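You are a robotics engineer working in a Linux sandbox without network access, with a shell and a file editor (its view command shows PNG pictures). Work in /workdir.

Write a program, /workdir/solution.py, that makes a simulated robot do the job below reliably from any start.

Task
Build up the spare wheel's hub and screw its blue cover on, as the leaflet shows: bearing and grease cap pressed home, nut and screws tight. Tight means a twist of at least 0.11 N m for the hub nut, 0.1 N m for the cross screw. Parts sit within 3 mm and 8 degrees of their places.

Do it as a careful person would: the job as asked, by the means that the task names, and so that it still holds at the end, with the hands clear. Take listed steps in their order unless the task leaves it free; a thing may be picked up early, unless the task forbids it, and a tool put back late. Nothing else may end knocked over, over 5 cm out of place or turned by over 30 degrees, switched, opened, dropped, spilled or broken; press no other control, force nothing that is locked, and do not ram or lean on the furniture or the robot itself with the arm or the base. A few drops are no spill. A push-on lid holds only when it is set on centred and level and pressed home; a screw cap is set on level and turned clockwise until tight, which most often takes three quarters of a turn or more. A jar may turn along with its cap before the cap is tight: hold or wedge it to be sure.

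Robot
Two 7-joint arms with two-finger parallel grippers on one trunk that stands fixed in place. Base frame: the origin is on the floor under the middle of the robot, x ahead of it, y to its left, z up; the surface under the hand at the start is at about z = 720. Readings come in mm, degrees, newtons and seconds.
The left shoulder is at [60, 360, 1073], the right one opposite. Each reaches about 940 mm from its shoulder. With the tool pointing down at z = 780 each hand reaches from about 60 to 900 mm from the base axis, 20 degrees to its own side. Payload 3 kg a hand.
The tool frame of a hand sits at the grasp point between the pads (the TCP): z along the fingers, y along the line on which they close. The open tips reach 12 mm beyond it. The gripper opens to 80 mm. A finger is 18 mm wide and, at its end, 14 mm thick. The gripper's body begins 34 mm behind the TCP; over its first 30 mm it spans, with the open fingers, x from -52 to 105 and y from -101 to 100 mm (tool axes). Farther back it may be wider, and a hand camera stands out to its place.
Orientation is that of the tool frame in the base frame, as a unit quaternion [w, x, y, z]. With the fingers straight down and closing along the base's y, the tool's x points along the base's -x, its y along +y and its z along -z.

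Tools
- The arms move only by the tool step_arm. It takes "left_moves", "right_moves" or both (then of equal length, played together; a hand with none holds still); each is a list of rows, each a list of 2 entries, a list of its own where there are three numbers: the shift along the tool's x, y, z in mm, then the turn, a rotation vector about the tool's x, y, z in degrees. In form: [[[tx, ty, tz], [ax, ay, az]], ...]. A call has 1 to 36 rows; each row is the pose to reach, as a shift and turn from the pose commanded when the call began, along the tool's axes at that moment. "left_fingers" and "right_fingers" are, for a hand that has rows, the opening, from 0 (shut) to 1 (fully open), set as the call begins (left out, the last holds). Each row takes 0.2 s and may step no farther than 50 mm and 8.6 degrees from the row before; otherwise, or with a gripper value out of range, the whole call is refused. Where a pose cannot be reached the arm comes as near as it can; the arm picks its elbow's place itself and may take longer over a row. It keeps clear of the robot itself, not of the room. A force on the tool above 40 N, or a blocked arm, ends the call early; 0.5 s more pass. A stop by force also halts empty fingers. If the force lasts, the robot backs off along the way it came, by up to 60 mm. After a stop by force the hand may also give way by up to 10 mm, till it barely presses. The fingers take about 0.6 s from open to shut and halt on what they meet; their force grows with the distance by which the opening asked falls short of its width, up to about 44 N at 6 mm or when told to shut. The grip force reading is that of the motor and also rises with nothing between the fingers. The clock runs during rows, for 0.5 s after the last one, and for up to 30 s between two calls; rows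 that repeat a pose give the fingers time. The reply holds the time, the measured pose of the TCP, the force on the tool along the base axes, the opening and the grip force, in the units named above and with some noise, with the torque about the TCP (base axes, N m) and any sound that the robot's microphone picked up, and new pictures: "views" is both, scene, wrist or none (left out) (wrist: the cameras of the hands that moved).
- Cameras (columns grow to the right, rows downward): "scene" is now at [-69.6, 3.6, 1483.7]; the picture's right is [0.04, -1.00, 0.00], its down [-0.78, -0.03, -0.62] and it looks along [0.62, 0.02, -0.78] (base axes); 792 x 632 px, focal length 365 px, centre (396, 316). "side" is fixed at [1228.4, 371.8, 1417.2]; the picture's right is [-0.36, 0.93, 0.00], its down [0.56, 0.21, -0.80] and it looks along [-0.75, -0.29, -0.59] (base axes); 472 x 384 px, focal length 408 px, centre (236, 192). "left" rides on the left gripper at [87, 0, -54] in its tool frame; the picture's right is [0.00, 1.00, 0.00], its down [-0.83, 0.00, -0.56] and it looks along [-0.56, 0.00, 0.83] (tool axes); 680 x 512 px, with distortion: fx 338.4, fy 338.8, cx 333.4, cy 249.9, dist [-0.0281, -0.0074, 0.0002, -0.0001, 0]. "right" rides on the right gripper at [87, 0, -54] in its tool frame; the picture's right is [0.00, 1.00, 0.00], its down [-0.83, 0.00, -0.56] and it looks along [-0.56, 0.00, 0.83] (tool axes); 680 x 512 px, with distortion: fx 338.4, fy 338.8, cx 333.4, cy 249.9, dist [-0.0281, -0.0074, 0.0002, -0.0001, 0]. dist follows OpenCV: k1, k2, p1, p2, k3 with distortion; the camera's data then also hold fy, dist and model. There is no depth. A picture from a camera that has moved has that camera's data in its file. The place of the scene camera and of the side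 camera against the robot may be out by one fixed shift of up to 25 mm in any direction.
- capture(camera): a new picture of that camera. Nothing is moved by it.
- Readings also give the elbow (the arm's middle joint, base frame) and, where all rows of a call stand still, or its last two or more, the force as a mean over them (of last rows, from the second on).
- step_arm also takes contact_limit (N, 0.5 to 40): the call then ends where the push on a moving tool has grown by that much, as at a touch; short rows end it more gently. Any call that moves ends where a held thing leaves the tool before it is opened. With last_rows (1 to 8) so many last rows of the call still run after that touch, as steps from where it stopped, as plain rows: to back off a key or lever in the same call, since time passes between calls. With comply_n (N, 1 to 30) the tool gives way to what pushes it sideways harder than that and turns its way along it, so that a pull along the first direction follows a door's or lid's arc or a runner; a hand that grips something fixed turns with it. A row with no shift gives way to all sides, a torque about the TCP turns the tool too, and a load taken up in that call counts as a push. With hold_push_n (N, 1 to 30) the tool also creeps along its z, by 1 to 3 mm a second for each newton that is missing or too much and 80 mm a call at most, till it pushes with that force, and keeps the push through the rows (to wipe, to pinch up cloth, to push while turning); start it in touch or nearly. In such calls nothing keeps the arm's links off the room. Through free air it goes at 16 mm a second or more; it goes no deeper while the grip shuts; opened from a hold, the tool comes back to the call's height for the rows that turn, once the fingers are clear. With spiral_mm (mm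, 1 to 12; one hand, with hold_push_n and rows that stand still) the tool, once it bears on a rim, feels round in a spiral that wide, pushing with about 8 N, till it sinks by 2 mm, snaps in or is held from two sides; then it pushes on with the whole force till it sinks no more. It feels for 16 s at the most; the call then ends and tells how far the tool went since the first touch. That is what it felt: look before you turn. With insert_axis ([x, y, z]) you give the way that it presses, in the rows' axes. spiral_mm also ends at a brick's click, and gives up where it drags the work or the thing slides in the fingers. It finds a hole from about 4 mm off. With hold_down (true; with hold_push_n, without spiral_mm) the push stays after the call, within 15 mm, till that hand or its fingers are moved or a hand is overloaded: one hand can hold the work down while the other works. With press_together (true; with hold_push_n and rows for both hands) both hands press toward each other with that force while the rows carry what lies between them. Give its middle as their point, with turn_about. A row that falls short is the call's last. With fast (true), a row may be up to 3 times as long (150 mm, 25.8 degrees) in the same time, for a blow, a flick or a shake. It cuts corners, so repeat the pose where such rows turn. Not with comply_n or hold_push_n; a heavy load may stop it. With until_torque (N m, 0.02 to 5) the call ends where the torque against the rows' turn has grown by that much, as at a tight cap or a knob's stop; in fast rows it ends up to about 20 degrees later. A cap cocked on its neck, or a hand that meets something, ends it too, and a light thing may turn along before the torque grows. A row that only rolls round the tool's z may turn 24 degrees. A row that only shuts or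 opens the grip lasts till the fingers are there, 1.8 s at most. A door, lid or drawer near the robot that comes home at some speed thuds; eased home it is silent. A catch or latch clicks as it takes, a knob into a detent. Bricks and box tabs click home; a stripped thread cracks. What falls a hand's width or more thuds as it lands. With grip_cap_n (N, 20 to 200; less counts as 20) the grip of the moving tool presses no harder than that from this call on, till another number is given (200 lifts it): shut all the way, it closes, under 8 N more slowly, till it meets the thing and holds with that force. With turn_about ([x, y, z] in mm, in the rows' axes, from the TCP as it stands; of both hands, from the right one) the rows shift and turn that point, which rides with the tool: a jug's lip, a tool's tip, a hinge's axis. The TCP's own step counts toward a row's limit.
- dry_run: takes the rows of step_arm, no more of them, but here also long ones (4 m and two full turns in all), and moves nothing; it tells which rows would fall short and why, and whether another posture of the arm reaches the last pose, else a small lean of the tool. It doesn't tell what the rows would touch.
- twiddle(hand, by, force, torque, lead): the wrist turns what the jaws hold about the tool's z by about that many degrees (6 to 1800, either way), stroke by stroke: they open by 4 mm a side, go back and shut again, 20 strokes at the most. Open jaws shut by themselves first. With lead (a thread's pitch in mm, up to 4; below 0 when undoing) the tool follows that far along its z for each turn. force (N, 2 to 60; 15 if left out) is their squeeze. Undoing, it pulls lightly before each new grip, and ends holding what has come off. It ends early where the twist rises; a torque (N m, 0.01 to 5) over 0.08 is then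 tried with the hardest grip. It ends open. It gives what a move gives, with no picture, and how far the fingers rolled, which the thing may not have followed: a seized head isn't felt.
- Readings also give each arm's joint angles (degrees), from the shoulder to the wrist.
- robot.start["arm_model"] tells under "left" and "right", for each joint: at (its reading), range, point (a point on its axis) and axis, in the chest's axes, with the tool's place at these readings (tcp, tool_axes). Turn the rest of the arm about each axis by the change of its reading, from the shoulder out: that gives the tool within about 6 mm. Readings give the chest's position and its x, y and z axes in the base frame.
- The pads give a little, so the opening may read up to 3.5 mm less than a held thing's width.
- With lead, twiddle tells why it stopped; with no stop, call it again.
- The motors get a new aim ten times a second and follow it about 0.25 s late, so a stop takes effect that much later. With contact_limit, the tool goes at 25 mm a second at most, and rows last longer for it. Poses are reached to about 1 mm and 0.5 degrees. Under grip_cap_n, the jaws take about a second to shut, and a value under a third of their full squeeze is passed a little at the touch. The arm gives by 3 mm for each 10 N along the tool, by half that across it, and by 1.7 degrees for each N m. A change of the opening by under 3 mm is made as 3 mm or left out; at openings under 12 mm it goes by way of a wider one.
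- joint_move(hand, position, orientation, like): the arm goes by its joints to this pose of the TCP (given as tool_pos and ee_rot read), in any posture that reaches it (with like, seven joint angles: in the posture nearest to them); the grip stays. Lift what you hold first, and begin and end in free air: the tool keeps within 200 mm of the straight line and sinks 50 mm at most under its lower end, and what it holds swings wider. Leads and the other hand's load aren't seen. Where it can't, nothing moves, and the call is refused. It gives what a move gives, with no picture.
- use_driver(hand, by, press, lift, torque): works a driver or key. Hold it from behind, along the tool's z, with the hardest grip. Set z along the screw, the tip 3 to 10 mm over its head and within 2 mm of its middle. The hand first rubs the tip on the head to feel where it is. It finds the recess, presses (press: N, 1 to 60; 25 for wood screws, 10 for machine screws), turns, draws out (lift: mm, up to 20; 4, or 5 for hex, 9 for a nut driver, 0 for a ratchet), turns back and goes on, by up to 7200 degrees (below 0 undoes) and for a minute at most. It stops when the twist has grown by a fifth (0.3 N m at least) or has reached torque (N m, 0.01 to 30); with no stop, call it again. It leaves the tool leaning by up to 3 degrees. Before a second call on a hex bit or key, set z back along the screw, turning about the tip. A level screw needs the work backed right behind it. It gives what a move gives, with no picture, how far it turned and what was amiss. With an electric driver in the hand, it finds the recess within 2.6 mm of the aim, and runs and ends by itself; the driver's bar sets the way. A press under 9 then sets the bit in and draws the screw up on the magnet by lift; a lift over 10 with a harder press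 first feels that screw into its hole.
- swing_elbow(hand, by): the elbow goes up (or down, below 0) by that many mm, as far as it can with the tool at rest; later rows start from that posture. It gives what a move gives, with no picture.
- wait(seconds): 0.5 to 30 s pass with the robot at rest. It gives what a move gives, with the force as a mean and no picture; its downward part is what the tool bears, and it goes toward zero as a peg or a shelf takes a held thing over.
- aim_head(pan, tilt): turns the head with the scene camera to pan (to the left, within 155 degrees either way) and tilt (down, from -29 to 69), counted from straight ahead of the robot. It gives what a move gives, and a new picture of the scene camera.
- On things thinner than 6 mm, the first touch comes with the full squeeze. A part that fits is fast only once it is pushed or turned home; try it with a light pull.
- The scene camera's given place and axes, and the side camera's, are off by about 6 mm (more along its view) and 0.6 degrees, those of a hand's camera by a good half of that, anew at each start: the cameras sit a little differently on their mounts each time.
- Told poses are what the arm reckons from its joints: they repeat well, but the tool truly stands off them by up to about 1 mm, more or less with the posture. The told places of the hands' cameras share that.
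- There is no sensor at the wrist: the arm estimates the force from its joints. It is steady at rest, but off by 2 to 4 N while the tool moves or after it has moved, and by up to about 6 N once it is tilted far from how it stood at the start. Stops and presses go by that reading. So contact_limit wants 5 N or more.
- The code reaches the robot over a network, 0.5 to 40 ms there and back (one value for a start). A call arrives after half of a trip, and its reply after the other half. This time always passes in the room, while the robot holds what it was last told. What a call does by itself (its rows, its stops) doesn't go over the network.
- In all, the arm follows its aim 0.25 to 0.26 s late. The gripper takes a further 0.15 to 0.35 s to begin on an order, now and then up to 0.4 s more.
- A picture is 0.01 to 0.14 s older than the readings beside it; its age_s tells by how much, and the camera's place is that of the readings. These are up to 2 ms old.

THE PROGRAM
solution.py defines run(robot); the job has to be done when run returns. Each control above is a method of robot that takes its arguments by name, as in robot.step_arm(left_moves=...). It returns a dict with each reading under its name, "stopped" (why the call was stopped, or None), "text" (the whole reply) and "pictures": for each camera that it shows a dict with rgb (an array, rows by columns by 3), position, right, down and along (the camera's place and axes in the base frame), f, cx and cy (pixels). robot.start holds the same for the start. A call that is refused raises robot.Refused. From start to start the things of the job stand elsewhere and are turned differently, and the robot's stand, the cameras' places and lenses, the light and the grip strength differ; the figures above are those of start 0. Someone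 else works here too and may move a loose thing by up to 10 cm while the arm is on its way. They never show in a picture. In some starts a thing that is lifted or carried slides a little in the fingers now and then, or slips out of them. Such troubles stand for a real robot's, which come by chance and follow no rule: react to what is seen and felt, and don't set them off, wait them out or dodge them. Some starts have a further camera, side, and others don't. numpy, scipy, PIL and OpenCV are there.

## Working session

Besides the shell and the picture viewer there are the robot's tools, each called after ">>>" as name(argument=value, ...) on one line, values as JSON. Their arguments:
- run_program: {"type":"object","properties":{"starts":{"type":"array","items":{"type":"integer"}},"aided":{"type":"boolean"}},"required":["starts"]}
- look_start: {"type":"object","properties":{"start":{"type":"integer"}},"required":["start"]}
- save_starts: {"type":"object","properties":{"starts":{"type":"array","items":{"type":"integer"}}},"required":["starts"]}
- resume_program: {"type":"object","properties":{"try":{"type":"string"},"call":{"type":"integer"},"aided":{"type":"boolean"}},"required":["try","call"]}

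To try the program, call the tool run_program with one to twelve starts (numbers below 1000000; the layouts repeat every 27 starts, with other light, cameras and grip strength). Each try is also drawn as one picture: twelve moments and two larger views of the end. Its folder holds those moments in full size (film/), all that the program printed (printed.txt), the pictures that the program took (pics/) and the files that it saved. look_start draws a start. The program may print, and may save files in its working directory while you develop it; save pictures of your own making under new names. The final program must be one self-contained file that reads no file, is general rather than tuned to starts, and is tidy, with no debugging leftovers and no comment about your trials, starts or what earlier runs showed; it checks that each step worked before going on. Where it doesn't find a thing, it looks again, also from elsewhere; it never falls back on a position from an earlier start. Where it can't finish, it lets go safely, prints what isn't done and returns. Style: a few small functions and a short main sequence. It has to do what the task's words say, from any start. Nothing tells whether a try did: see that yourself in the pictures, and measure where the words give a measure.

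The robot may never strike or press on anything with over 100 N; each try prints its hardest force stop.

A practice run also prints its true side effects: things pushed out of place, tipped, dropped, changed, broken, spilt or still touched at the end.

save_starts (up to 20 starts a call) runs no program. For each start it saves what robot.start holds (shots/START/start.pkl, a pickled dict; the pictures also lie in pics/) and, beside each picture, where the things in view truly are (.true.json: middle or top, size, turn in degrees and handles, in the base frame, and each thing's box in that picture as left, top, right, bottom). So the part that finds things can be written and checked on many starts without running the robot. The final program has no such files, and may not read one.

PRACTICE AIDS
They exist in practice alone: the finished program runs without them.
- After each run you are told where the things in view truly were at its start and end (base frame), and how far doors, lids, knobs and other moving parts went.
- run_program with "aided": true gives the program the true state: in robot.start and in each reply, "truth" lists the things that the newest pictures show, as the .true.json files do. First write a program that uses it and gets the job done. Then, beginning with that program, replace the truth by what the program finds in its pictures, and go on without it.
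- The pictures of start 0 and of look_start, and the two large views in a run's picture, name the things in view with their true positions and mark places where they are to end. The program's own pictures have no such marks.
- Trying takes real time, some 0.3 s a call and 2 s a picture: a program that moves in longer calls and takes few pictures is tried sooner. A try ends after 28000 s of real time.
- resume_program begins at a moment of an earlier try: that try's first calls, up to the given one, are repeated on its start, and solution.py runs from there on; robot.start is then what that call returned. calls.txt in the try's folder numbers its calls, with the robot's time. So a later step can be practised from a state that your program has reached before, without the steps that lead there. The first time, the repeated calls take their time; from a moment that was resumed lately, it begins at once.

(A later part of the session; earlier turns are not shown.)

```bash
cd /workdir; cat src/a_geometry.py src/b_site.py src/c_arm.py
```

```text
"""Builds up the spare wheel's hub and screws its blue cover on. Units: mm, degrees, N, N m."""
import copy
from heapq import heappop, heappush
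from itertools import chain, islice

import cv2
import numpy as np
from scipy.spatial.transform import Rotation as Rot

X, Y, Z = np.eye(3)
RANDOM = np.random.default_rng(0)


class GiveUp(Exception):
    """A step cannot be finished."""


class Retry(Exception):
    """A step went wrong in a way that a fresh look and another go may mend."""


# ---------------------------------------------------------------- geometry

def dot(u, v):
    return np.einsum('...i,...i->...', u, v)


def norm(v):
    return np.sqrt(dot(v, v))


def unit(v):
    return v / (norm(v)[..., None] + 1e-12)


def apply(R, v):
    return np.einsum('...ij,...j->...i', R, v)


def turn(axis, degrees):
    """Rotation matrices about a unit axis."""
    a = np.radians(degrees)[..., None, None]
    K = np.cross(np.eye(3), axis)
    return np.eye(3) + np.sin(a) * K + (1 - np.cos(a)) * (K @ K)


def angle(u, v):
    return np.degrees(np.arccos(np.clip(dot(unit(u), unit(v)), -1, 1)))


def angle_about(axis, u, v):
    """The turn about axis that takes u toward v."""
    return np.degrees(np.arctan2(dot(axis, np.cross(u, v)), dot(u, v) - dot(u, axis) * dot(v, axis)))


def angle_for(axis, u, v, product, branch):
    """The turn of u about axis that gives it this dot product with v (nan if there is none)."""
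    reach = norm(np.cross(axis, u)) * norm(np.cross(axis, v))
    cosine = (product - dot(u, axis) * dot(v, axis)) / (reach + 1e-12)
    return angle_about(axis, u, v) + branch * np.degrees(np.arccos(np.where(np.abs(cosine) <= 1, cosine, np.nan)))


def facing(yaw=0., pitch=0., roll=0.):
    """Tool axes. At zero the fingers point down with the camera behind them; pitch lowers the camera."""
    return turn(Z, yaw) @ np.diag([-1., 1., -1.]) @ turn(Y, -pitch) @ turn(X, roll)


def frame(x, z):
    """Tool axes with this z, and with x as near to the given one as can be."""
    y = unit(np.cross(z, x))
    return np.c_[np.cross(y, z), y, z]


def across(axis):
    """Two unit vectors square to an axis and to each other."""
    u = unit(np.cross(Y if abs(axis[1]) < .9 else X, axis))
    return u, np.cross(axis, u)


def grid(xs, ys, zs):
    return np.stack(np.meshgrid(xs, ys, zs, indexing='ij'), -1).reshape(-1, 3).astype(float)


def cylinder_distance(points, centre, axis, radius, half):
    along = (points - centre) @ axis
    side = np.sqrt(np.maximum(dot(points - centre, points - centre) - along ** 2, 0)) - radius
    end = np.abs(along) - half
    return np.hypot(np.maximum(side, 0), np.maximum(end, 0)) + np.minimum(np.maximum(side, end), 0)


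def box_distance(points, low, high):
    out = np.maximum(np.asarray(low) - points, points - high)
    return norm(np.maximum(out, 0)) + np.minimum(np.maximum.reduce(list(np.moveaxis(out, -1, 0))), 0)


class Chain:
    """Kinematics of one arm."""

    def __init__(self, model, chest, chest_axes):
        self.at = np.array(model['at'])
        self.low, self.high = np.array(model['range']).T
        self.points = chest + np.array(model['point']) @ chest_axes
        self.axes = unit(np.array(model['axis']) @ chest_axes)
        self.tcp = chest + np.array(model['tcp']) @ chest_axes
        self.tool = Rot.from_matrix((np.array(model['tool_axes']) @ chest_axes).T).as_matrix()

    def forward(self, q):
        """For rows of joint angles: the TCP, the tool's axes, and each joint's point and axis."""
        R, shift, points, axes = np.tile(np.eye(3), (len(q), 1, 1)), np.zeros(3), [], []
        for point, axis, change in zip(self.points, self.axes, (q - self.at).T):
            points.append(R @ point + shift)
            axes.append(R @ axis)
            R = R @ turn(axis, change)
            shift = points[-1] - R @ point
        return R @ self.tcp + shift, R @ self.tool, points, axes

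    def inverse(self, p, R):
        """Rows of joint angles that reach a pose, one for each sampled angle of the last joint and each branch."""
        a, (shoulder, elbow, wrist, flange) = self.axes, self.points[[0, 3, 5, 6]]
        last, wrist_branch, shoulder_branch = grid(np.arange(self.low[6], self.high[6], 1.5), (1, -1), (1, -1)).T
        d = np.zeros((7, len(last)))
        d[6] = last - self.at[6]
        hand = R @ self.tool.T
        link = hand @ turn(a[6], -d[6])
        back = shoulder - (p + hand @ (flange - self.tcp) + link @ (wrist - flange))
        upper, lower = shoulder - elbow, wrist - elbow
        product = (upper @ upper + lower @ lower - dot(back, back)) / 2
        d[3] = angle_for(a[3], lower, upper, product, -np.sign(angle_about(a[3], lower, upper)))
        seen, wanted = apply(link.swapaxes(1, 2), back), turn(a[3], -d[3]) @ upper - lower
        d[5] = angle_for(a[5], seen, a[4], wanted @ a[4], wrist_branch)
        d[4] = angle_about(a[4], apply(turn(a[5], d[5]), seen), wanted)
        arm = link @ turn(a[5], -d[5]) @ turn(a[4], -d[4]) @ turn(a[3], -d[3])
        d[1] = angle_for(a[1], a[2], a[0], arm @ a[2] @ a[0], shoulder_branch)
        d[0] = angle_about(a[0], turn(a[1], d[1]) @ a[2], arm @ a[2])
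        d[2] = angle_about(a[2], a[1], turn(a[1], -d[1]) @ turn(a[0], -d[0]) @ arm @ a[1])
        middle = (self.low + self.high) / 2
        q = (self.at + d.T - middle + 180) % 360 - 180 + middle
        return q[((q > self.low) & (q < self.high)).all(1)]


# ---------------------------------------------------------------- the fixture and the hand

TABLE = 720.
BOARD = TABLE + 12
DISC = BOARD + 46                     # the wheel's floor, round the hub
BOARD_END, BOARD_SIDE, WALL = 230., 460., 485.
STANDS = [(-5., 274. + 47 * i) for i in range(4)]
POSTS = [(73.5 * sx, 73.5 * sy) for sx, sy in ((1, -1), (1, 1), (-1, -1), (-1, 1))]
PEG = (125., 280.)
CAMERA, SIGHT = np.array([87., 0, -54]), np.array([-.5627, 0, .8266])
TIP = 12.
LEAFLET_LEAN = 31.


def leaflet_foot(y, yaw):
    """The middle of the leaflet's lower edge, if it stands as near to the board as it can."""
    return np.stack([BOARD_END + 10 + 215 * np.abs(np.sin(np.radians(yaw))), y, TABLE + 0 * y], -1)


class Site:
    """The wheel on its board and what stands round it. Its axes: x away from the robot, y toward the wall."""

    def __init__(self, centre, yaw=0.):
        self.origin, self.yaw, self.axes = centre - DISC * Z, yaw, turn(Z, yaw)
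        self.leaflet = (0., 0., 330.)                 # its middle's y, its yaw and its half width
        self.parts, self.fitted, self.failures, self.wood, self.surveys = [], [], [], None, 0
        self.unfitted = {kind: kind.count for kind in (BEARING, SPACER, SEAL, WASHER, NUT, CAP, BUSH, SCREW)}

    def at(self, x, y, z):
        return self.origin + self.axes @ [x, y, z]

    def local(self, p):
        return (p - self.origin) @ self.axes

    def ground(self, p):
        p = self.local(p)
        return np.where((p[..., 0] < BOARD_END) & (p[..., 1] < BOARD_SIDE), BOARD, TABLE)

    def floor_distance(self, points):
        p = self.local(points)
        return np.minimum(p[..., 2] - TABLE, box_distance(p, (-300, -500, 0), (BOARD_END, BOARD_SIDE, BOARD)))

    def distance(self, points):
        """How far points are from everything upright that stays where it is."""
        p = self.local(points)
        r, z = norm(p[..., :2]), p[..., 2]
        tyre = box_distance(np.stack([r, z], -1), (143, 0), (197, DISC + 28)) - 20
        rim = np.minimum(*(box_distance(np.stack([r, z], -1), (inner, 0), (150, DISC + top))
                           for inner, top in ((124, 38), (133, 46))))
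        y, yaw, half = self.leaflet
        sheet = (p - leaflet_foot(y, yaw)) @ turn(Z, yaw) @ turn(Y, LEAFLET_LEAN)
        near = [WALL - p[..., 1], tyre, rim, box_distance(sheet, (-5, -half, 0), (150, half, 320))]
        near += [cylinder_distance(p, np.array([x, y, BOARD]), Z, 9, 8) for x, y in STANDS]
        near += [part.distance(points) for part in self.fitted]
        near.append(cylinder_distance(p, np.array([*PEG, BOARD]), Z, 8, 10))
        return np.min(near, axis=0)


FINGER = np.r_[grid(np.linspace(-9, 9, 5), np.linspace(0, 14, 4), (TIP, 6, -1, -9)),
               grid((-10.5, 0, 10.5), (3, 24), (-20, -30))]
BODY = np.r_[grid((-22, 22), np.linspace(-101, 101, 15), (-34,)), grid((0,), np.linspace(-101, 101, 15), (-34,)),
             grid((-32, 32), (-101, -50, 50, 101), (-70, -100)), grid((0,), (-112, 112), (-105,)),
             grid((-52, -38), (-12, 0, 12), (-45, -75)), grid((-66,), (-66, 66), (-115, -150)),
             grid((45, 62, 80, 96), (-15, 0, 15), (-49,)), grid((109,), (-15, 0, 15), (-69,))]


def hand_points(p, R, opening):
    """For tool poses and openings, single or in rows: points on the fingers and on the hand's body."""
    spread = np.r_[0 * FINGER + Y, 0 * FINGER - Y, 0 * BODY] * np.asarray(opening)[..., None, None] / 2
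    return p[..., None, :] + (np.r_[FINGER, FINGER * [1, -1, 1], BODY] + spread) @ R.swapaxes(-1, -2)


# ---------------------------------------------------------------- moving an arm

class Arm:
    """One arm. Every move is reckoned from the pose that was last measured."""

    def __init__(self, robot, side):
        self.robot, self.side, self.site, self.mount = robot, side, None, np.zeros(6)
        start = robot.start
        self.chain = Chain(start['arm_model'][side], np.array(start['chest position']), np.array(start['chest axes']))
        self.other, self.held, self.lost, self.snapped = None, None, None, False
        self.trail = []
        self.read(start)

    def read(self, reply):
        def value(name):
            return np.array(reply[f'{self.side}_{name}'], float)
        self.reply, self.stopped = reply, reply.get('stopped')
        self.p, self.R = value('tool_pos'), Rot.from_quat(np.roll(value('ee_rot'), -1)).as_matrix()
        self.q, self.force, self.moment = value('joint angles'), value('force'), value('moment')
        self.opening = float(value('opening'))
        self.snapped |= 'snap' in reply.get('text', '')
        if self.held and (self.opening < self.held.least or 'left the tool' in str(self.stopped)):
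            self.held = None
            raise Retry('a part slipped out')

    def rows(self, rows, opening=None, **options):
        if opening is not None:
            options[self.side + '_fingers'] = float(np.clip(opening / 80, 0, 1))
        self.read(self.robot.step_arm(**{self.side + '_moves': np.array(rows, float).tolist()}, **options))

    def hold(self, rows=1, **options):
        self.rows(np.zeros((rows, 2, 3)), **options)

    def move(self, p, R=None, step=45., **options):
        """A straight move. Tells whether it ran to its end."""
        R = self.R if R is None else R
        change = np.array([(p - self.p) @ self.R, Rot.from_matrix(self.R.T @ R).as_rotvec(degrees=True)])
        count = int(np.ceil(max(norm(change[0]) / step, norm(change[1]) / 8.4, 1)))
        self.rows([change * (i + 1) / count for i in range(min(count, 36))], **options)
        if count > 36 and not self.stopped:
            return self.move(p, R, step, **options)
        return not self.stopped

    def miss(self, p, R, lever):
        """How far the tool is from a pose, with a wrong turn counted at this distance."""
        return norm(p - self.p) + lever * Rot.from_matrix(self.R.T @ R).magnitude()

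    def settle(self, p, R, within=.45, lever=0.):
        """Creeps to a pose: the joints stick, so a move may end up to a millimetre off."""
        for _ in range(4):
            if self.miss(p, R, lever) > within:
                self.move(self.p + .8 * (p - self.p), R)

    def spin(self, degrees, **options):
        """Rolls the tool about its z as far as the wrist allows. Returns how far it went."""
        wrist = self.q[6]
        degrees = np.clip(degrees, wrist - self.chain.high[6] + 8, wrist - self.chain.low[6] - 8)
        count = int(abs(degrees) / 23.9) + 1
        self.rows([[np.zeros(3), Z * degrees * min(row / count, 1)] for row in range(1, count + 2)], **options)
        return wrist - self.q[6]

    def link_clearance(self, q):
        _, _, points, axes = self.chain.forward(q)
        outward = axes[5] * (1 if self.side == 'left' else -1)
        balls = [points[3] + 60 * axes[3], points[3] - 60 * axes[3], points[5] + 30 * outward,
                 points[5] - 75 * outward, (points[3] + points[5]) / 2, points[6], points[6] + 40 * axes[6]]
        balls = np.array(balls)
        return np.minimum(self.site.distance(balls), self.site.floor_distance(balls)).min(0) - 57

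    def postures(self, p, R):
        """Joint angles that reach a pose clear of the room, the best first, and what they cost."""
        q = self.chain.inverse(p, R)
        margin = np.minimum(q - self.chain.low, self.chain.high - q)
        q, margin = q[margin.min(1) > 4], margin[margin.min(1) > 4]
        if not len(q):
            return q, np.zeros(0)
        clear = self.link_clearance(q)
        shoulder, _, _, elbow, _, wrist, _ = self.chain.forward(q)[2]
        swing = angle_about(unit(wrist - shoulder), Z, elbow - shoulder)
        cost = ((np.maximum(25 - margin, 0) / 15) ** 2).sum(1) + (np.maximum(50 - clear, 0) / 25) ** 2
        cost += (swing / 30) ** 2 + (q[:, 2] / 45) ** 2 + (q[:, 4] / 120) ** 2 + 3 * np.clip(1 - q[:, 5] / 10, 0, 1)
        order = [i for i in np.argsort(cost) if clear[i] > 12 and abs(swing[i]) < 60 and abs(q[i, 2]) < 75]
        return q[order], cost[order]

    def effort(self, p, R):
        costs = self.postures(p, R)[1]
        return costs[0] if len(costs) else np.inf

    def way_is_free(self, first, last):
        """Whether the joints can go straight from one posture to another."""
        q = np.linspace(first, last, 24)
        p, R, _, _ = self.chain.forward(q)
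        hand = hand_points(p, R, self.opening)
        if self.held:
            hand = np.concatenate([hand, p[:, None] + self.held.load() @ R.swapaxes(1, 2)], 1)
        near = np.minimum(self.site.distance(hand), self.site.floor_distance(hand) - 25).min(1)
        for part in self.site.parts:
            near = np.minimum(near, part.distance(hand).min(1))
        near = np.minimum(near, self.link_clearance(q))
        rise = 2.5 * np.minimum(np.arange(24), np.arange(24)[::-1])
        needed = np.minimum(25, min(near[0], near[-1]) - 2 + rise)
        stray = norm(np.cross(p - p[0], unit(p[-1] - p[0]))).max()
        return (near >= needed).all() and stray < 160 and p[:, 2].min() > min(p[0, 2], p[-1, 2]) - 35

    def pose_at(self, q):
        return tuple(value[0] for value in self.chain.forward(q[None])[:2])

    def by_joints(self, q):
        """Tells whether the arm took up the posture."""
        (p, R), last = self.pose_at(q), self.q
        orientation = np.roll(Rot.from_matrix(R).as_quat(), 1).tolist()
        try:
            self.read(self.robot.joint_move(hand=self.side, position=p.tolist(), orientation=orientation,
                                            like=q.tolist()))
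        except self.robot.Refused:
            return False
        if self.stopped:
            raise Retry(f'the {self.side} arm was stopped on its way')
        self.trail = self.trail[-2:] + [last]
        return True

    def detours(self, goal, count):
        """Postures to pass through: recent ones, some high over the work, and some near both ends of the way."""
        yield from self.trail
        for y in (60, 260) if self.side == 'left' else (-260, -60):
            for yaw in (-140, -70, 0, 70, 140):
                yield from self.postures(self.site.at(40, y, 1010), facing(yaw))[0][:1]
        for q, other in ((self.q, goal), (goal, self.q)):
            p, R = self.pose_at(q)
            near = [(p + rise * Z - back * Y, R, q) for rise, back in ((40, 0), (90, 40), (170, 130))]
            for share in RANDOM.uniform(0, 1, count):
                lean = Rot.from_rotvec(RANDOM.normal(0, (15, 15, 40)) * share, degrees=True).as_matrix()
                shift = RANDOM.uniform((-80, -200, 0), (200, 40, 160)) * share + 15 * Z
                near.append((p + shift, lean @ R, q + share * RANDOM.uniform() * (other - q)))
            for p, R, like in near:
                yield from sorted(self.postures(p, R)[0], key=lambda option: norm(option - like))[:1]

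    def route(self, goals, barred, count):
        """The shortest free chain of postures to one of the goals, without the barred moves; None if there is none."""
        def free(first, last):
            return not any(norm(first - a) + norm(last - b) < 8 for a, b in barred) and self.way_is_free(first, last)
        if free(self.q, goals[0]):
            return goals[:1]
        nodes, heap, reached = [*goals, self.q, *self.detours(goals[0], count)], [(0, [len(goals)])], set()
        while heap:
            cost, path = heappop(heap)
            last = path[-1]
            if last in reached or len(path) > 1 and not free(nodes[path[-2]], nodes[last]):
                continue
            if last < len(goals):
                return [nodes[i] for i in path[1:]]
            reached.add(last)
            for i in set(range(len(nodes))) - reached:
                length = np.abs(nodes[i] - nodes[last]).max()
                length += length ** 2 * len(barred) / 200 + (40 * i if i < len(goals) else 0)
                heappush(heap, (cost + 40 + length, path + [i]))

    def travel(self, p, R, tries=3):
        """Goes through free air to a pose, in a good posture. Tells whether it got there."""
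        if self.site.distance(hand_points(p, R, self.opening)).min() < 1:
            return False
        goals, barred, count = self.postures(p, R)[0][:31:6], [], 0
        while len(goals) and len(barred) < 10 * tries and count < 15 * tries:
            route = self.route(goals, barred, count)
            if route is None:
                count += 15
                continue
            refused = next((q for q in route if not self.by_joints(q)), None)
            if refused is None:
                return True
            barred.append((self.q, refused))
            count = max(count, 15 * (len(barred) > 2))
        return False

    def look(self):
        return View(self.robot.capture(camera=self.side)['pictures'][self.side], self.mount, self.opening)

    def look_at(self, target, distance, choices):
        """A picture of a point, with the first of these tool orientations that can be reached; else None."""
        for R in choices:
            p = target - R @ (CAMERA + SIGHT * distance)
            if min(room(self.site, p, R, self.opening, self.site.parts)) > 12 and self.travel(p, R, tries=2):
                return self.look()

    def go(self, p, R):
        if not self.travel(p, R):
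            raise Retry(f'the {self.side} arm found no way')

    def feel(self, p, step=2., force=6.):
        """A slow move that ends at a touch. Tells whether there was one."""
        return not self.move(p, step=step, contact_limit=force)

    def grip(self, force=200):
        self.hold(3, opening=0, grip_cap_n=force)

    def release(self, opening):
        self.held = None
        self.hold(3, opening=opening)
```

```bash
cd /workdir; cat src/d_parts.py src/e_view.py src/f_wheel.py
```

```text
# ---------------------------------------------------------------- the parts

class Kind:
    """A part's shape, as cylinders (radius, from, to) along its axis with the one to hold first, and its colour."""

    def __init__(self, name, colour, bodies, bore=0., bevel=.3, soft=False, count=1):
        self.name, self.colour, self.bodies, self.bore, self.count = name, colour, bodies, bore, count
        self.radius, self.half, self.bevel, self.two_sided = bodies[0][0], bodies[0][2], bevel, bore > 0
        self.soft, self.extent = soft, np.abs(bodies).max()


BEARING = Kind('bearing', 'red', [(16, -5, 5)], bore=6)
SPACER = Kind('spacer', 'grey', [(10, -5, 5)], bore=6.3)
SEAL = Kind('dust seal', 'orange', [(17, -3.5, 3.5)], bore=10.5, soft=True)
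WASHER = Kind('washer', 'grey', [(12, -1, 1)], bore=6.3)
NUT = Kind('hub nut', 'gold', [(10.3, -5, 5)], bore=6)
CAP = Kind('grease cap', 'grey', [(25.3, -19.5, 19.2)], bevel=1.3)
BUSH = Kind('rubber bush', 'black', [(8, -5, 5)], bore=3.6, bevel=.6, soft=True, count=4)
SCREW = Kind('screw', 'steel', [(5.3, 7, 11), (2.7, -11, 7)], count=4)
DRIVER = Kind('screwdriver', 'gold', [(13.5, -11.5, 11.5), (16.8, 30, 85), (2.5, -112, -11.5)])
COVER = Kind('cover', 'blue', [(23, 0, 30), (62, 0, 14)])
BLADE_TIP, HANDLE_END = -114.5, 89.5         # along the screwdriver, from the middle of its yellow collar


class Part:
    """A part where it was seen. axis points to its top; level is its height if it sits on a peg, stand or seat."""

    def __init__(self, kind, centre, axis=Z, score=1., level=None):
        self.kind, self.centre, self.axis, self.score, self.level = kind, centre, axis, score, level
        self.doubts = 0
        if kind.two_sided and self.axis[2] < 0:
            self.axis = -self.axis

    @property
    def tilt(self):
        return angle(self.axis, Z)

    def distance(self, points):
        return np.min([cylinder_distance(points, self.centre + self.axis * (a + b) / 2, self.axis, r, (b - a) / 2)
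                       for r, a, b in self.kind.bodies], axis=0)

    def skin(self):
        return self.centre + skin(self.kind, self.axis[None])[0]

    def depth(self, way=Z):
        """How far the part reaches from its centre against a direction."""
        c = self.axis @ way
        return max(r * np.sqrt(max(1 - c * c, 0)) - min(a * c, b * c) for r, a, b in self.kind.bodies)


def spokes(axes, toward, count):
    """For rows of axes: count radial directions round each, the first as near to toward as can be."""
    u = unit(toward + [1e-4, 2e-4, 0] - axes * dot(toward, axes)[:, None])
    a = np.arange(count)[:, None] * 2 * np.pi / count
    return u[:, None] * np.cos(a) + np.cross(axes, u)[:, None] * np.sin(a)


def skin(kind, axes):
    """For rows of axes: points all over a part, from its centre."""
    rays, rings = spokes(axes, -Z, 12), []
    for r, a, b in kind.bodies:
        rings += [(r, h) for h in np.linspace(a, b, 2 + int((b - a) / 5))] + [(.55 * r, a), (.55 * r, b)]
    return np.concatenate([rays * r + axes[:, None] * h for r, h in rings], 1)


def outline(kind, centres, axes, eye):
    """For rows of poses: points on the edges that an eye sees of a part, and the pieces of edge they stand for."""
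    rays, up = spokes(axes, eye - centres, 16), axes[:, None]
    near, along = (dot(eye - centres, axes) > 0)[:, None, None], np.roll(rays, -4, 1) * np.pi / 8
    front = [13, 14, 15, 0, 1, 2, 3]
    r, a, b = kind.bodies[0]
    curves = [(rays * (r - kind.bevel) + up * np.where(near, b, a), along * r),
              (rays[:, front] * r + up * np.where(near, a, b), along[:, front] * r)]
    if kind.bore:
        curves.append((rays * kind.bore + up * np.where(near, b, a), along * kind.bore))
    for r, a, b in kind.bodies:
        count = max(3, int((b - a) / 9))
        heights = np.linspace(a, b, 2 * count + 1)[1::2].repeat(2)[:, None]
        curves.append((rays[:, [4, 12] * count] * r + up * heights, up.repeat(2 * count, 1) * (b - a) / count))
    if kind is SCREW:
        curves.append((rays[:, ::4] * r + up * a, along[:, ::4] * r * 2))
    points, pieces = (np.concatenate(column, 1) for column in zip(*curves))
    return points + centres[:, None], pieces


def surface(kind, centres, axes, eye):
    """For rows of poses: points that an eye sees inside a part, and points that it sees just beside it."""
    rays, up = spokes(axes, eye - centres, 16), axes[:, None]
    near = np.sign(dot(eye - centres, axes))[:, None, None]
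    r, a, b = kind.bodies[0]
    ends = near * np.array([-1] * 4 + [0] + [1] * 7 + [0] + [-1] * 3)[:, None]
    inside, beside = ([rays * (r + grow) + up * ((a + b) / 2 + ends * ((b - a) / 2 + grow))] for grow in (-1.4, 1.4))
    if kind is BEARING:
        inside = [rays * (r + kind.bore) / 2 + up * near * b]
    if kind is SCREW:
        r, a, b = kind.bodies[1]
        heights = np.linspace(a + 1, b - 1, 8)[:, None]
        inside = [inside[0][:, ::2]] + [rays[:, [4, 12] * 4] * r * share + up * heights for share in (0, .5)]
        beside = [rays[:, [4, 12] * 4] * (r + 2.2) + up * (heights - 1.5), up * (a - 2.5), up * (kind.half + 2.5),
                  rays[:, [4, 12]] * (kind.radius + 2) + up * (kind.half - 2)]
    return (np.concatenate(points, 1) + centres[:, None] for points in (inside, beside))


# ---------------------------------------------------------------- pictures

def sample(image, px):
    """Values of an image at pixels, which are complex numbers: column + i row."""
    flat = np.ascontiguousarray(px, np.complex64).reshape(-1)
    padded = np.resize(flat, (len(flat) // 1024 + 1, 1024))
    values = cv2.remap(image, padded.view(np.float32).reshape(-1, 1024, 2), None, cv2.INTER_LINEAR)
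    return values.reshape(-1, *image.shape[2:])[:len(flat)].reshape(px.shape + image.shape[2:])


def blurred(image, sigma):
    return cv2.GaussianBlur(image, (0, 0), sigma)


class View:
    """A picture and the camera that took it. mount is the camera's error: a shift and a turn in its own axes."""

    def __init__(self, picture, mount=np.zeros(6), opening=None):
        self.picture, self.maps, self.board = picture, {}, None
        self.log = blurred(np.log(picture['rgb'].astype(np.float32) + 12), .7)
        self.told = Rot.from_matrix(np.array([picture['right'], picture['down'], picture['along']])).as_matrix()
        self.free = np.ones(self.log.shape[:2], np.uint8)
        self.remount(mount)
        for side in (1, -1) if opening is not None else ():
            finger = (np.r_[FINGER, FINGER[-12:] - 18 * Z] + opening / 2 * Y) * [1, side, 1]
            self.hide(picture['position'] + (finger - CAMERA) @ np.c_[Y, np.cross(SIGHT, Y), SIGHT] @ self.told)

    def remount(self, mount):
        self.eye = self.picture['position'] + mount[:3] @ self.told
        self.axes = Rot.from_rotvec(mount[3:], degrees=True).as_matrix() @ self.told

    def project(self, points):
        q, camera = (points - self.eye) @ self.axes.T, self.picture
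        u = (q[..., 0] + 1j * q[..., 1]) / np.maximum(q[..., 2], 1)
        r2, k = np.minimum(u.real ** 2 + u.imag ** 2, 3), camera.get('dist', (0, 0))
        u = u * (1 + r2 * (k[0] + r2 * k[1]))
        return u.real * camera['f'] + camera['cx'] + 1j * (u.imag * camera.get('fy', camera['f']) + camera['cy'])

    def hide(self, points, margin=7):
        px = self.project(points)
        hull = cv2.convexHull(np.c_[px.real, px.imag].clip(-3000, 3000).astype(np.int32))
        cv2.fillConvexPoly(self.free, hull, 0)
        cv2.polylines(self.free, [hull], True, 0, 2 * margin)

    def without(self, parts):
        view = copy.copy(self)
        view.free = self.free.copy()
        for part in parts:
            view.hide(part.skin(), 2)
        return view

    def blueness(self):
        """The same view, with edges only where blue ends."""
        view = copy.copy(self)
        view.maps, view.log = {}, .6 * (self.log[..., 2:] - self.log[..., :1]).repeat(3, 2)
        return view

    def shows(self, points):
        return sample(self.free, self.project(points))

    def lookup(self, key, make, px):
        """Values at pixels of a map that runs from about -1 to 1. It is made when first needed, and kept in bytes."""
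        if key not in self.maps:
            self.maps[key] = (make() * 100 + 128.5).clip(0, 255).astype(np.uint8)
        return (sample(self.maps[key], px) - np.float32(128)) / 100

    def edge_field(self, blur):
        """At each pixel, the doubled direction across the edge there, of length 1 for a clear edge."""
        gx, gy = (cv2.Sobel(self.log, -1, *order, scale=1 / 8) for order in ((1, 0), (0, 1)))
        xx, xy, yy = (cv2.transform(product, np.ones((1, 3))) for product in (gx * gx, gx * gy, gy * gy))
        field = np.dstack([xx - yy, 2 * xy]) / (xx + yy + .07 ** 2)[..., None]
        if self.board is not None:
            field *= 1 - np.minimum(blurred(np.abs(cv2.Laplacian(self.board, cv2.CV_32F)), 2) * 3, 1)[..., None]
        return blurred(field, blur)

    def agreement(self, px, tangents, blur):
        """From -1 to 1: how well the picture's edges run along these tangents."""
        field, double = self.lookup(blur, lambda: self.edge_field(blur), px), tangents * tangents
        return -(field[..., 0] * double.real + field[..., 1] * double.imag) / (np.abs(double) + 1e-9) * sample(self.free, px)

    def nearest_edges(self, points, tangents, reach):
        """For points on a curve: the nearest edge across it, the normal there, and a weight."""
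        px = self.project(points)
        along = self.project(points + .1 * tangents) - px
        along /= np.abs(along) + 1e-12
        steps = np.arange(-reach - 1, reach + 1.01, .5)
        line = px[:, None] + 1j * along[:, None] * steps
        profile = sum(sample(self.log, line + along[:, None] * shift) for shift in (-1.2, 0, 1.2)) / 3
        slope, steps = norm(profile[:, 2:] - profile[:, :-2]), steps[2:-2]
        before, here, after = slope[:, :-2], slope[:, 1:-1], slope[:, 2:]
        peak = (here >= before) & (here >= after)
        best = np.arange(len(px)), (np.sqrt(here) * peak * np.exp(-.5 * (steps / reach) ** 2)).argmax(1)
        a, b, c = before[best], here[best], after[best]
        shift = steps[best[1]] + .25 * np.clip((a - c) / (a - 2 * b + c - 1e-9), -2, 2)
        inside = sample(self.free, line).min(1) > .99
        return px + 1j * along * shift, 1j * along, np.clip(b / .15, 0, 1) * peak[best] * inside


def circle(centre, radius, count, axis=Z):
    """Points on a circle and its tangents there."""
    u, v = across(axis)
    a = np.arange(count)[:, None] * 2 * np.pi / count
    return centre + radius * (u * np.cos(a) + v * np.sin(a)), v * np.cos(a) - u * np.sin(a)


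def segment(first, last, count):
    return np.linspace(first, last, count), np.tile(unit(last - first), (count, 1))


def joined(curves):
    return tuple(np.concatenate(column) for column in zip(*curves))


def fit(views, model, start, spread, reaches):
    """Lays the curves model(x, view) on the pictures' edges. Returns x and the share of them that found one."""
    x, spread = np.array(start, float), np.array(spread, float)
    for reach in reaches:
        edges, normals, weights = joined([view.nearest_edges(*model(x, view), reach) for view in views])

        def misses(y):
            px = np.concatenate([view.project(model(y, view)[0]) for view in views])
            return ((px - edges) * normals.conj()).real
        miss = misses(x)
        slopes = np.stack([(misses(x + d) - miss) / 1e-3 for d in np.eye(len(x)) * 1e-3], 1)
        change = np.zeros(len(x))
        for _ in range(6):
            w = weights / (1 + ((miss + slopes @ change) / (.2 * reach)) ** 2)
            change = np.linalg.solve(slopes.T @ (slopes * w[:, None]) + np.diag(spread ** -2),
                                     -slopes.T @ (w * miss) - (x - start) / spread ** 2)
        x = x + change
    shown = sum(view.shows(model(x, view)[0]).sum() for view in views)
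    return x, ((np.abs(misses(x)) < .8) & (weights > .3)).sum() / (shown + 10)


def best_shift(view, curves, shifts, blur):
    """The shift that lays the curves best on the picture's edges, and how well."""
    points, tangents = curves
    px = view.project(points + shifts[:, None])
    scores = view.agreement(px, view.project(points + tangents + shifts[:, None]) - px, blur).mean(1)
    return shifts[scores.argmax()], scores.max()


# ---------------------------------------------------------------- finding the wheel

RINGS = ((75.8, 0.), (123.8, 31.), (138.9, 44.7))     # radius and height of the wheel's sharp circles


def wheel_rings(centre, count=90):
    return joined([circle(centre + height * Z, radius, count) for radius, height in RINGS])


def find_wheel(view):
    """The middle of the wheel's floor in one picture, and how well it matches."""
    rings = wheel_rings(np.zeros(3), 24)
    centre, _ = best_shift(view, rings, grid(np.arange(300, 760, 4), np.arange(-120, 360, 4), (DISC,)), 1.5)
    return best_shift(view, wheel_rings(np.zeros(3)), centre + grid(*[np.arange(-6, 7)] * 2, (-4, 0, 4)), 1)


def wheel_model(x, view):
    """x: the camera's mount, the middle of the wheel's floor and its turn."""
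    view.remount(x[:6])
    holes = [circle(x[6:9] + turn(Z, x[9]) @ [*post, 31.3], 2.9, 12) for post in POSTS]
    return joined([wheel_rings(x[6:9])] + holes)


def calibrate(views, centre):
    """The camera's mount, the wheel's middle and turn from pictures of the bare wheel, and how well they fit."""
    x = np.r_[np.zeros(6), centre, 0]
    spread = np.array([3, 3, 4, .4, .4, .4, 5, 5, .1, .05])
    x, _ = fit(views, lambda y, view: tuple(part[:90] for part in wheel_model(y, view)), x, spread, (12, 12, 8))
    return fit(views, wheel_model, x, spread, (5, 4, 3, 2, 2))


def learn_site(arm, centre):
    """Looks at the bare wheel from four sides, to learn where it stands and how the hand's camera sits."""
    side = 1 if arm.side == 'left' else -1
    for attempt in range(3):
        arm.site, views = Site(centre), []
        for distance, yaw, pitch in ((270, 0, -25), (200, 30, -10), (200, -70, -15), (200, -140, 0)):
            choices = [facing(side * (yaw + 12 * attempt + change), pitch) for change in (0, 25, -25)]
            view = arm.look_at(centre + 12 * Z, distance, choices)
            if view and not views:
                centre[:2] = find_wheel(view)[0][:2]
            views += [view] if view else []
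        if len(views) > 2:
            x, share = calibrate(views, centre)
            if share > .6:
                arm.mount, arm.site = x[:6], Site(x[6:9], x[9])
                return
    raise GiveUp('the wheel could not be measured')


def find_leaflet(view):
    """The y and the yaw of the leaflet, seen from the wheel: it is lighter than what lies round it."""
    behind, y, yaw = grid((0, 15, 30), np.arange(-170., 120, 4), np.arange(-14., 15, 2)).T
    feet = find_wheel(view)[0] - DISC * Z + leaflet_foot(y, yaw) + behind[:, None] * X
    axes = turn(Z, yaw) @ turn(Y, LEAFLET_LEAN)

    def light(grow):
        corners = np.array([(0, -215 - grow, 60), (0, -215 - grow, 309 + grow)])
        corners = np.r_[corners, corners[::-1] * [1, -1, 1]]
        rim = np.concatenate([np.linspace(a, b, 16) for a, b in zip(corners, corners[1:])])
        return sample(view.log.mean(2), view.project(feet[:, None] + rim @ axes.swapaxes(1, 2)))
    contrast = np.clip(light(-6) - light(6), -.2, .6).mean(1)
    best = contrast.argmax()
    return y[best], yaw[best], 225. if contrast[best] > .2 else 330.
```

```bash
cd /workdir; cat src/g_find.py src/h_grasp.py
```

```text
# ---------------------------------------------------------------- finding the parts

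def ramp(value, low, high):
    return np.clip((value - low) / (high - low), 0, 1)


def tints(rgb):
    """How red and how yellow a colour is."""
    r, g, b = np.moveaxis(rgb, -1, 0)
    return np.stack([(r - g) / (r + g + 3), (g - b) / (g + b + 3)], -1)


def wood_tint(site, views):
    board = site.at(0, 0, 0) + grid(np.arange(-70, 225, 6), np.arange(235, 455, 6), (BOARD,)) @ site.axes.T
    seen = [sample(view.picture['rgb'], view.project(board[view.shows(board) > .99])) for view in views]
    return np.median(tints(np.concatenate(seen).astype(float)), 0)


def backdrop(image, masks, size):
    """The mean of an image round each pixel, taken within the mask that the pixel belongs to."""
    def mean(values, box=(int(size) * 2 + 1,) * 2):
        return cv2.blur(cv2.blur(cv2.blur(values, box), box), box)
    return sum(mask * mean(image * mask) / (mean(mask) + 1e-4) for mask in masks)


def colour_map(rgb, colour, wood, masks, size):
    """From 0 to 1: how well each pixel matches a part's colour. masks: the board, and what is beside it."""
    red, yellow = np.moveaxis(tints(rgb) - wood, -1, 0).astype(np.float32)
    if colour == 'red':
        return ramp(red, .06, .2) * ramp(yellow, .08, 0)
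    if colour == 'orange':
        return ramp(red, .1, .2) * ramp(yellow, .05, .15)
    if colour == 'gold':
        return ramp(red, .17, .1) * ramp(yellow, .08, .22)
    warmth, light = np.clip(red + yellow, -.3, .03), np.log(rgb[..., 2] + 3)
    usual = backdrop(warmth, masks, size)
    grey = np.clip((usual - warmth) / np.maximum(usual + .24, .1), -.3, 1)
    light = light - backdrop(light, masks, size)
    if colour == 'black':
        return grey * (.6 + .4 * ramp(light, .1, -.4)) * ramp(light, .8, .4) + .2 * ramp(light, -.1, -.6)
    if colour == 'steel':
        return np.maximum(grey * ramp(light, -.5, 0), ramp(warmth, -.04, -.12) * ramp(light, .1, .6))
    return grey


def mark_board(site, view):
    """Marks the board in a picture, so that its edge does not pass for a part's."""
    rim = [(-300, 100), (-300, BOARD_SIDE - .8), (BOARD_END - .4, BOARD_SIDE - .8), (BOARD_END - .4, 100)]
    px = view.project(np.concatenate([np.linspace(site.at(*rim[i - 1], BOARD), site.at(*rim[i], BOARD), 40)
                                      for i in range(4)]))
    view.board = np.zeros_like(view.free)
    cv2.fillPoly(view.board, [np.c_[px.real, px.imag].clip(-3000, 3000).round().astype(np.int32)], 1)


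def colour_at(site, view, colour, points):
    def make():
        masks = [(mask * view.free).astype(np.float32) for mask in (view.board, 1 - view.board)]
        return colour_map(blurred(view.picture['rgb'].astype(np.float32), 1), colour, site.wood, masks, 25)
    return view.lookup(colour, make, view.project(points))


def worth(view, points):
    """How much a picture tells about points: it should be near, steep and out of the shade."""
    sight, px = view.eye - points, view.project(points)
    light = view.lookup('light', lambda: ramp(blurred(view.log[..., 1], 5), 2.4, 4.1), px).clip(0) ** 2
    return sample(view.free, px) * light * (200 / norm(sight)) ** 2 * (sight[..., 2] / norm(sight)) ** 3


def worth_near(view, place):
    return worth(view, place + grid((-7, 7), (-7, 7), (0,))).mean()


def match(site, views, kind, centres, axes, blur):
    """For rows of poses: how well the pictures show such a part there, by its edges and its colour."""
    total = weight = 0
    weights = np.array([worth_near(view, centres.mean(0)) for view in views]) + 1e-4
    for view, w in zip(views, weights / weights.max()):
        if view.board is None:
            mark_board(site, view)
        points, pieces = outline(kind, centres, axes, view.eye)
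        px = view.project(points)
        pieces = view.project(points + pieces) - px
        lengths = np.abs(pieces)
        shown = (sample(view.free, px) * lengths).sum(1) / lengths.sum(1)
        edges = (view.agreement(px, pieces, blur) * lengths).sum(1) / lengths.sum(1)
        inside, beside = (colour_at(site, view, kind.colour, p).mean(1) for p in surface(kind, centres, axes, view.eye))
        total += w * (2 * edges if kind is CAP else edges + (inside - beside) * shown ** 2)
        weight += w * shown
    return total / (weight + .1)


def resting(site, kind, places, axes):
    """Centres of parts that stand over these places on the board or the table."""
    points = skin(kind, axes)
    return np.c_[places[:, :2], (site.ground(places[:, None] + points) - points[..., 2]).max(1)]


def unsupported(site, kind, centres, axes):
    """For rows of leaning poses: the gap to a second support, which is the other floor or the wall."""
    points = centres[:, None] + skin(kind, axes)
    heights, on_board = points[..., 2] - site.ground(points), site.ground(points) == BOARD
    gaps = np.maximum(np.where(on_board, heights, 9).min(1), np.where(on_board, 9, heights).min(1))
    return np.minimum(gaps, np.abs(WALL - site.local(points)[..., 1].max(1)))


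def tilted(tilt, heading):
    t, h = np.radians(tilt), np.radians(heading)
    return np.stack([np.sin(t) * np.cos(h), np.sin(t) * np.sin(h), np.cos(t)], -1)


def search_pose(site, views, kind, place, tilts, rounds=5, level=None, headings=(0, 360)):
    """The best pose near a place with a tilt in this range, by a random search that narrows in."""
    random, count = np.random.default_rng(0), (120 if tilts[1] > tilts[0] else 50) * rounds
    first = count * (6 if kind is DRIVER else 1)
    places = place + random.uniform(-1, 1, (first, 3)) * (.3 * kind.radius + 2 + .2 * rounds)
    axes = tilted(random.uniform(*tilts, first), random.uniform(*headings, first))
    for spread, blur in ((2, 2.5), (1.2, 1.5), (.7, 1), (.4, 1), (0, 1))[:rounds]:
        centres = resting(site, kind, places, axes) if level is None else places * [1, 1, 0] + level * Z
        scores = match(site, views, kind, centres, axes, blur)
        if tilts[1] > tilts[0] and level is None:
            scores -= .02 * np.minimum(unsupported(site, kind, centres, axes), 7)
        best = np.argsort(-scores)[:10].repeat(count // 25)
        part = Part(kind, centres[best[0]], axes[best[0]], scores[best[0]], level)
        places = centres[best] + random.normal(0, spread * .7, (len(best), 3))
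        axes = unit(axes[best] + random.normal(0, spread / kind.extent, (len(best), 3)))
        axes = tilted(np.clip(angle(axes, Z), *tilts), angle_about(Z, X, axes))
    return part


def locate(site, views, kind, place, rounds=5):
    """The pose that best explains a part near a place. It may stand, lie or lean, which is less likely."""
    views = sorted(views, key=lambda view: -worth_near(view, place))[:3 if rounds > 2 else 2]
    ways = [((0, 0), 0), ((8, 20 if kind is CAP else 60), .04)]
    if kind is SCREW:
        ways = [((80, 80), 0), ((180, 180), .03), ((25, 135), .04)]
    elif kind in (BUSH, SPACER, NUT):
        ways.insert(1, ((90, 90), .05))
    found = [(search_pose(site, views, kind, place, tilts, rounds), doubt) for tilts, doubt in ways[:rounds]]
    return max(found, key=lambda pair: pair[0].score - pair[1])[0]


def seated(site, views, kind, place):
    """The best match for a part that stands upright on a seat near this place."""
    views = sorted(views, key=lambda view: -worth_near(view, place))[:3]
    return search_pose(site, views, kind, place, (0, 0), level=place[2])


def refine(views, part, spread, reaches=(3, 2, 2)):
    """Fits a part's outline to the pictures' edges. spread: how far it may shift (x, y, z) and lean."""
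    def posed(x):
        return part.centre + x[:3], unit(part.axis + np.radians(x[3:]) @ across(part.axis))

    def model(x, view):
        points, pieces = outline(part.kind, *(value[None] for value in posed(x)), view.eye)
        return points[0], unit(pieces[0])
    x, share = fit(views, model, np.zeros(5), [*spread, spread[3]], reaches)
    return Part(part.kind, *posed(x), part.score, part.level), share


def top_view(site, views, height):
    """Places on a grid of 1 mm over the board and the table, and their colours as all pictures show them."""
    xs, ys = np.arange(-190, 400), np.arange(150, WALL - 2)
    places = site.at(0, 0, 0) + grid(xs, ys, (0,)).reshape(len(xs), len(ys), 3) @ site.axes.T
    places[..., 2] = site.ground(places) + height
    rgb = total = 0
    for view in views:
        weight = worth(view, places)[..., None] ** 2
        rgb, total = rgb + sample(view.picture['rgb'], view.project(places)) * weight, total + weight
    return places, (rgb / (total + 1e-9)).astype(np.float32), total[..., 0] > 1e-3


def spots(places, image, usable, size, count):
    """The middles of the clearest blobs of about this radius."""
    blobs = blurred(image * usable, size * .6)
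    peaks = np.argwhere((blobs == cv2.dilate(blobs, np.ones((9, 9)))) & (blobs > .05) & usable)
    return [places[i, j] for i, j in sorted(peaks, key=lambda ij: -blobs[tuple(ij)])[:count]]


def candidates(site, views, kind, count, known):
    """Poses that parts of a kind may have, beside those that are known."""
    places, rgb, seen = top_view(site, views, 39 if kind is CAP else 5)
    usable = seen & (site.distance(places * [1, 1, 0] + Z * (BOARD + 8)) > 1.5)
    for part in known:
        usable &= part.distance(places) > 2
    size = max(.9 * kind.radius, 5)
    masks = [(usable & (site.ground(places) == level)).astype(np.float32) for level in (BOARD, TABLE)]
    image = colour_map(blurred(rgb, .7), kind.colour, site.wood, masks, 2.5 * size)
    found = spots(places, image, usable, size, 2 if kind in (BEARING, SEAL, NUT) else 20)
    rough = sorted((locate(site, views, kind, place, 2) for place in found), key=lambda part: -part.score)
    return [locate(site, views, kind, part.centre) for part in rough[:count + 3] if part.score > .25]


def lying_driver(site, views, place):
    return search_pose(site, views, DRIVER, place, (86.5, 87), level=BOARD + 12.3)


def find_driver(site, views):
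    """The screwdriver as it lies, found by its yellow collar, in a list that is empty if it is not seen."""
    places, rgb, seen = top_view(site, views, 15)
    found = []
    for place in spots(places, colour_map(rgb, 'gold', site.wood, (), 0), seen, 12, 3):
        near = sorted(views, key=lambda view: -worth_near(view, place))[:3]
        found.append(lying_driver(site, near, place))
    return [driver for driver in sorted(found, key=lambda part: -part.score)[:1] if driver.score > .7]


def find_parts(site, views, wanted, known=()):
    """The loose parts that these pictures show beside the known ones; wanted says how many of each kind."""
    parts = list(known)
    for group in ([CAP], [BEARING], [SEAL], [NUT], [WASHER], [SPACER, BUSH, SCREW]):
        views = [view.without(parts) for view in views]
        left = {kind: wanted[kind] for kind in group if wanted.get(kind)}
        found = [part for kind in left for part in candidates(site, views, kind, left[kind], parts)]
        for part in sorted(found, key=lambda part: -part.score):
            apart = all(other.distance(part.skin()).min() > -2.5 and other.distance(part.centre) > 1 for other in parts)
            if part.score > .55 and apart and left[part.kind]:
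                parts.append(part)
                left[part.kind] -= 1
    return parts[len(known):]


# ---------------------------------------------------------------- planning a grasp

class Grasp:
    """A tool pose on a part that is this wide between the pads. offset, axis and up are in the tool's axes."""

    def __init__(self, part, p, R, width, square=True):
        self.part, self.p, self.R, self.width, self.square = part, p, R, width, square
        self.opening, self.least = width + 10, .3 * width if square else 2.5
        self.offset, self.axis, self.up = (part.centre - p) @ R, part.axis @ R, Z @ R

    def before(self, distance):
        return self.p - unit(self.R[:, 2] - Z) * distance

    def load(self):
        return (self.part.skin() - self.p) @ self.R


def room(site, p, R, opening, parts):
    """For rows of tool poses: the hand's clearance from what is fixed, and from the loose parts."""
    hand = hand_points(p, R, opening)
    fixed = np.minimum(site.distance(hand), site.floor_distance(hand) + 2.2).min(-1)
    near = [part for part in parts if norm(part.centre - p).min() < 160]
    return fixed, np.min([part.distance(hand).min(-1) for part in near] + [fixed + 50], axis=0)


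def toes(p, R, width):
    """For rows of tool poses: the corners of the fingertips, opened for parts of these widths."""
    corners = grid((-9, 9), (-14, -1e-3, 1e-3, 14), (TIP,))
    corners = corners + np.sign(corners * Y) * (width / 2 + 5)[:, None, None]
    return p[:, None] + corners @ R.swapaxes(1, 2)


def square_poses(site, part, leans):
    """Tool poses with the pads along a part's round side, at these angles to its axis; their widths and costs."""
    kind = part.kind
    level = unit(np.cross(part.axis, Z)) if part.tilt > 5 else site.axes[:, 0]
    level = unit(level - part.axis * (level @ part.axis))
    around, lean, sideways = grid(np.arange(0, 360, 10), leans, (-5, -2.5, 0, 2.5, 5)).T
    y = turn(part.axis, around) @ level
    z = -part.axis * np.cos(np.radians(lean))[:, None] - np.cross(y, part.axis) * np.sin(np.radians(lean))[:, None]
    keep = (z[:, 2] < -.55) & (np.abs(y[:, 2]) < .3)
    R, sideways = np.stack([np.cross(y, z), y, z], -1)[keep], sideways[keep]
    _, a, b = kind.bodies[0]
    a, width = max(a, b - 22), np.full(len(R), 2. * kind.radius)
    line = part.centre + np.linspace(a, b, 21)[:, None] * part.axis
    p = line[10] - R[:, :, 0] * sideways[:, None] - R[:, :, 2] * (TIP - max((b - a) / 2, 4.5))
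    corners = toes(p, R, width)
    short = 1.2 - site.floor_distance(corners).min(1)
    if part.tilt < 30:
        short = np.maximum(short, -9 - ((corners - part.centre) @ part.axis).min(1) - kind.half)
    p = p - R[:, :, 2] * (np.maximum(short, 0) / -R[:, 2, 2])[:, None]
    hold = on_pads(line, p, R) * (b - a) / min(b - a, 8)
    return p, R, width, (sideways / 5) ** 2 + np.where(hold < .4, np.inf, 6 * (1 - np.minimum(hold, 1)) ** 2)


def pinch_poses(site, part):
    """Level pinches from any side with the fingertips down by the floor, which can move a part but not right it."""
    yaw, pitch, sideways = grid(np.arange(-180, 180, 10), np.r_[-50:31:5, 33.5], (-6, -3, 0, 3, 6)).T
    R, points = facing(yaw, pitch), part.skin()
    along = R[:, :, 1] @ (points - part.centre).T
    width, middle = np.ptp(along, axis=1), (along.max(1) + along.min(1)) / 2
    p = part.centre + R[:, :, 1] * middle[:, None] + np.cross(R[:, :, 1], Z) * sideways[:, None]
    p -= R[:, :, 2] * TIP + R[:, :, 0] * np.clip(pitch / 5, -6, 6)[:, None]
    corners = toes(p, R, width)
    p[:, 2] += np.maximum((site.ground(corners) + 1.2 - corners[..., 2]).max(1), -6)
    hold, slant = on_pads(points, p, R), np.sin(2 * np.radians(angle(R[:, :, 1], part.axis)))
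    return p, R, width, 4 * slant ** 2 + np.where(hold < .25, np.inf, 12 * (1 - np.minimum(hold, .8)) ** 2)


def on_pads(points, p, R):
    """For rows of tool poses: the share of the points that lie between the pads."""
    q = (points - p[:, None]) @ R
    return ((np.abs(q[..., 0]) < 7.5) & (q[..., 2] < TIP - 1) & (q[..., 2] > -7)).mean(1)


def grasps(arm, part, leans=None, alone=False):
    """Grasps that are free and in reach, the best first: square ones at these leans, or else pinches."""
    site = arm.site
    others = [other for other in site.parts if other is not part and not alone]
    p, R, width, cost = pinch_poses(site, part) if leans is None else square_poses(site, part, leans)
    cost += (angle(R[:, :, 2], -Z) / 30) ** 2 + (R[:, 2, 1] / .12) ** 2
    for failed in site.failures:
        cost += 5 * (norm(p - failed.p) < 10) * (norm((R - failed.R).reshape(-1, 9)) < .6)
    body = p[:, None] + BODY @ R.swapaxes(1, 2)
    cost[(site.local(body)[..., 1].max(1) > WALL - 2.5) | (site.floor_distance(body).min(1) < 2)] = np.inf
    order = np.argsort(cost)[:min(np.isfinite(cost).sum(), 700)]
    if not len(order):
        return
    p, R, width, cost = p[order], R[order], width[order], cost[order]
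    for back in (0, 12, 35):
        fixed, loose = room(site, p - unit(R[:, :, 2] - Z) * back, R, width + 10, others)
        cost += (np.maximum(7 - fixed, 0) / 3) ** 2 + (np.maximum(6 - loose, 0) / 3) ** 2
        cost[(fixed < 2.4) | (loose < .5)] = np.inf
    order = np.argsort(cost)[:np.isfinite(cost).sum()]
    for batch in range(0, min(len(order), 240), 40):
        for total, i in sorted((cost[i] + .6 * arm.effort(p[i], R[i]), i) for i in order[batch:batch + 40]):
            grasp = Grasp(part, p[i], R[i], width[i], leans is not None)
            if np.isfinite(total) and np.isfinite(arm.effort(grasp.before(50), R[i])):
                yield grasp


def any_grasp(arm, part, alone=False):
    """A grasp that can at least move a part, or None."""
    return next(chain(grasps(arm, part, np.arange(-150, 151, 5), alone), grasps(arm, part, None, alone)), None)
```

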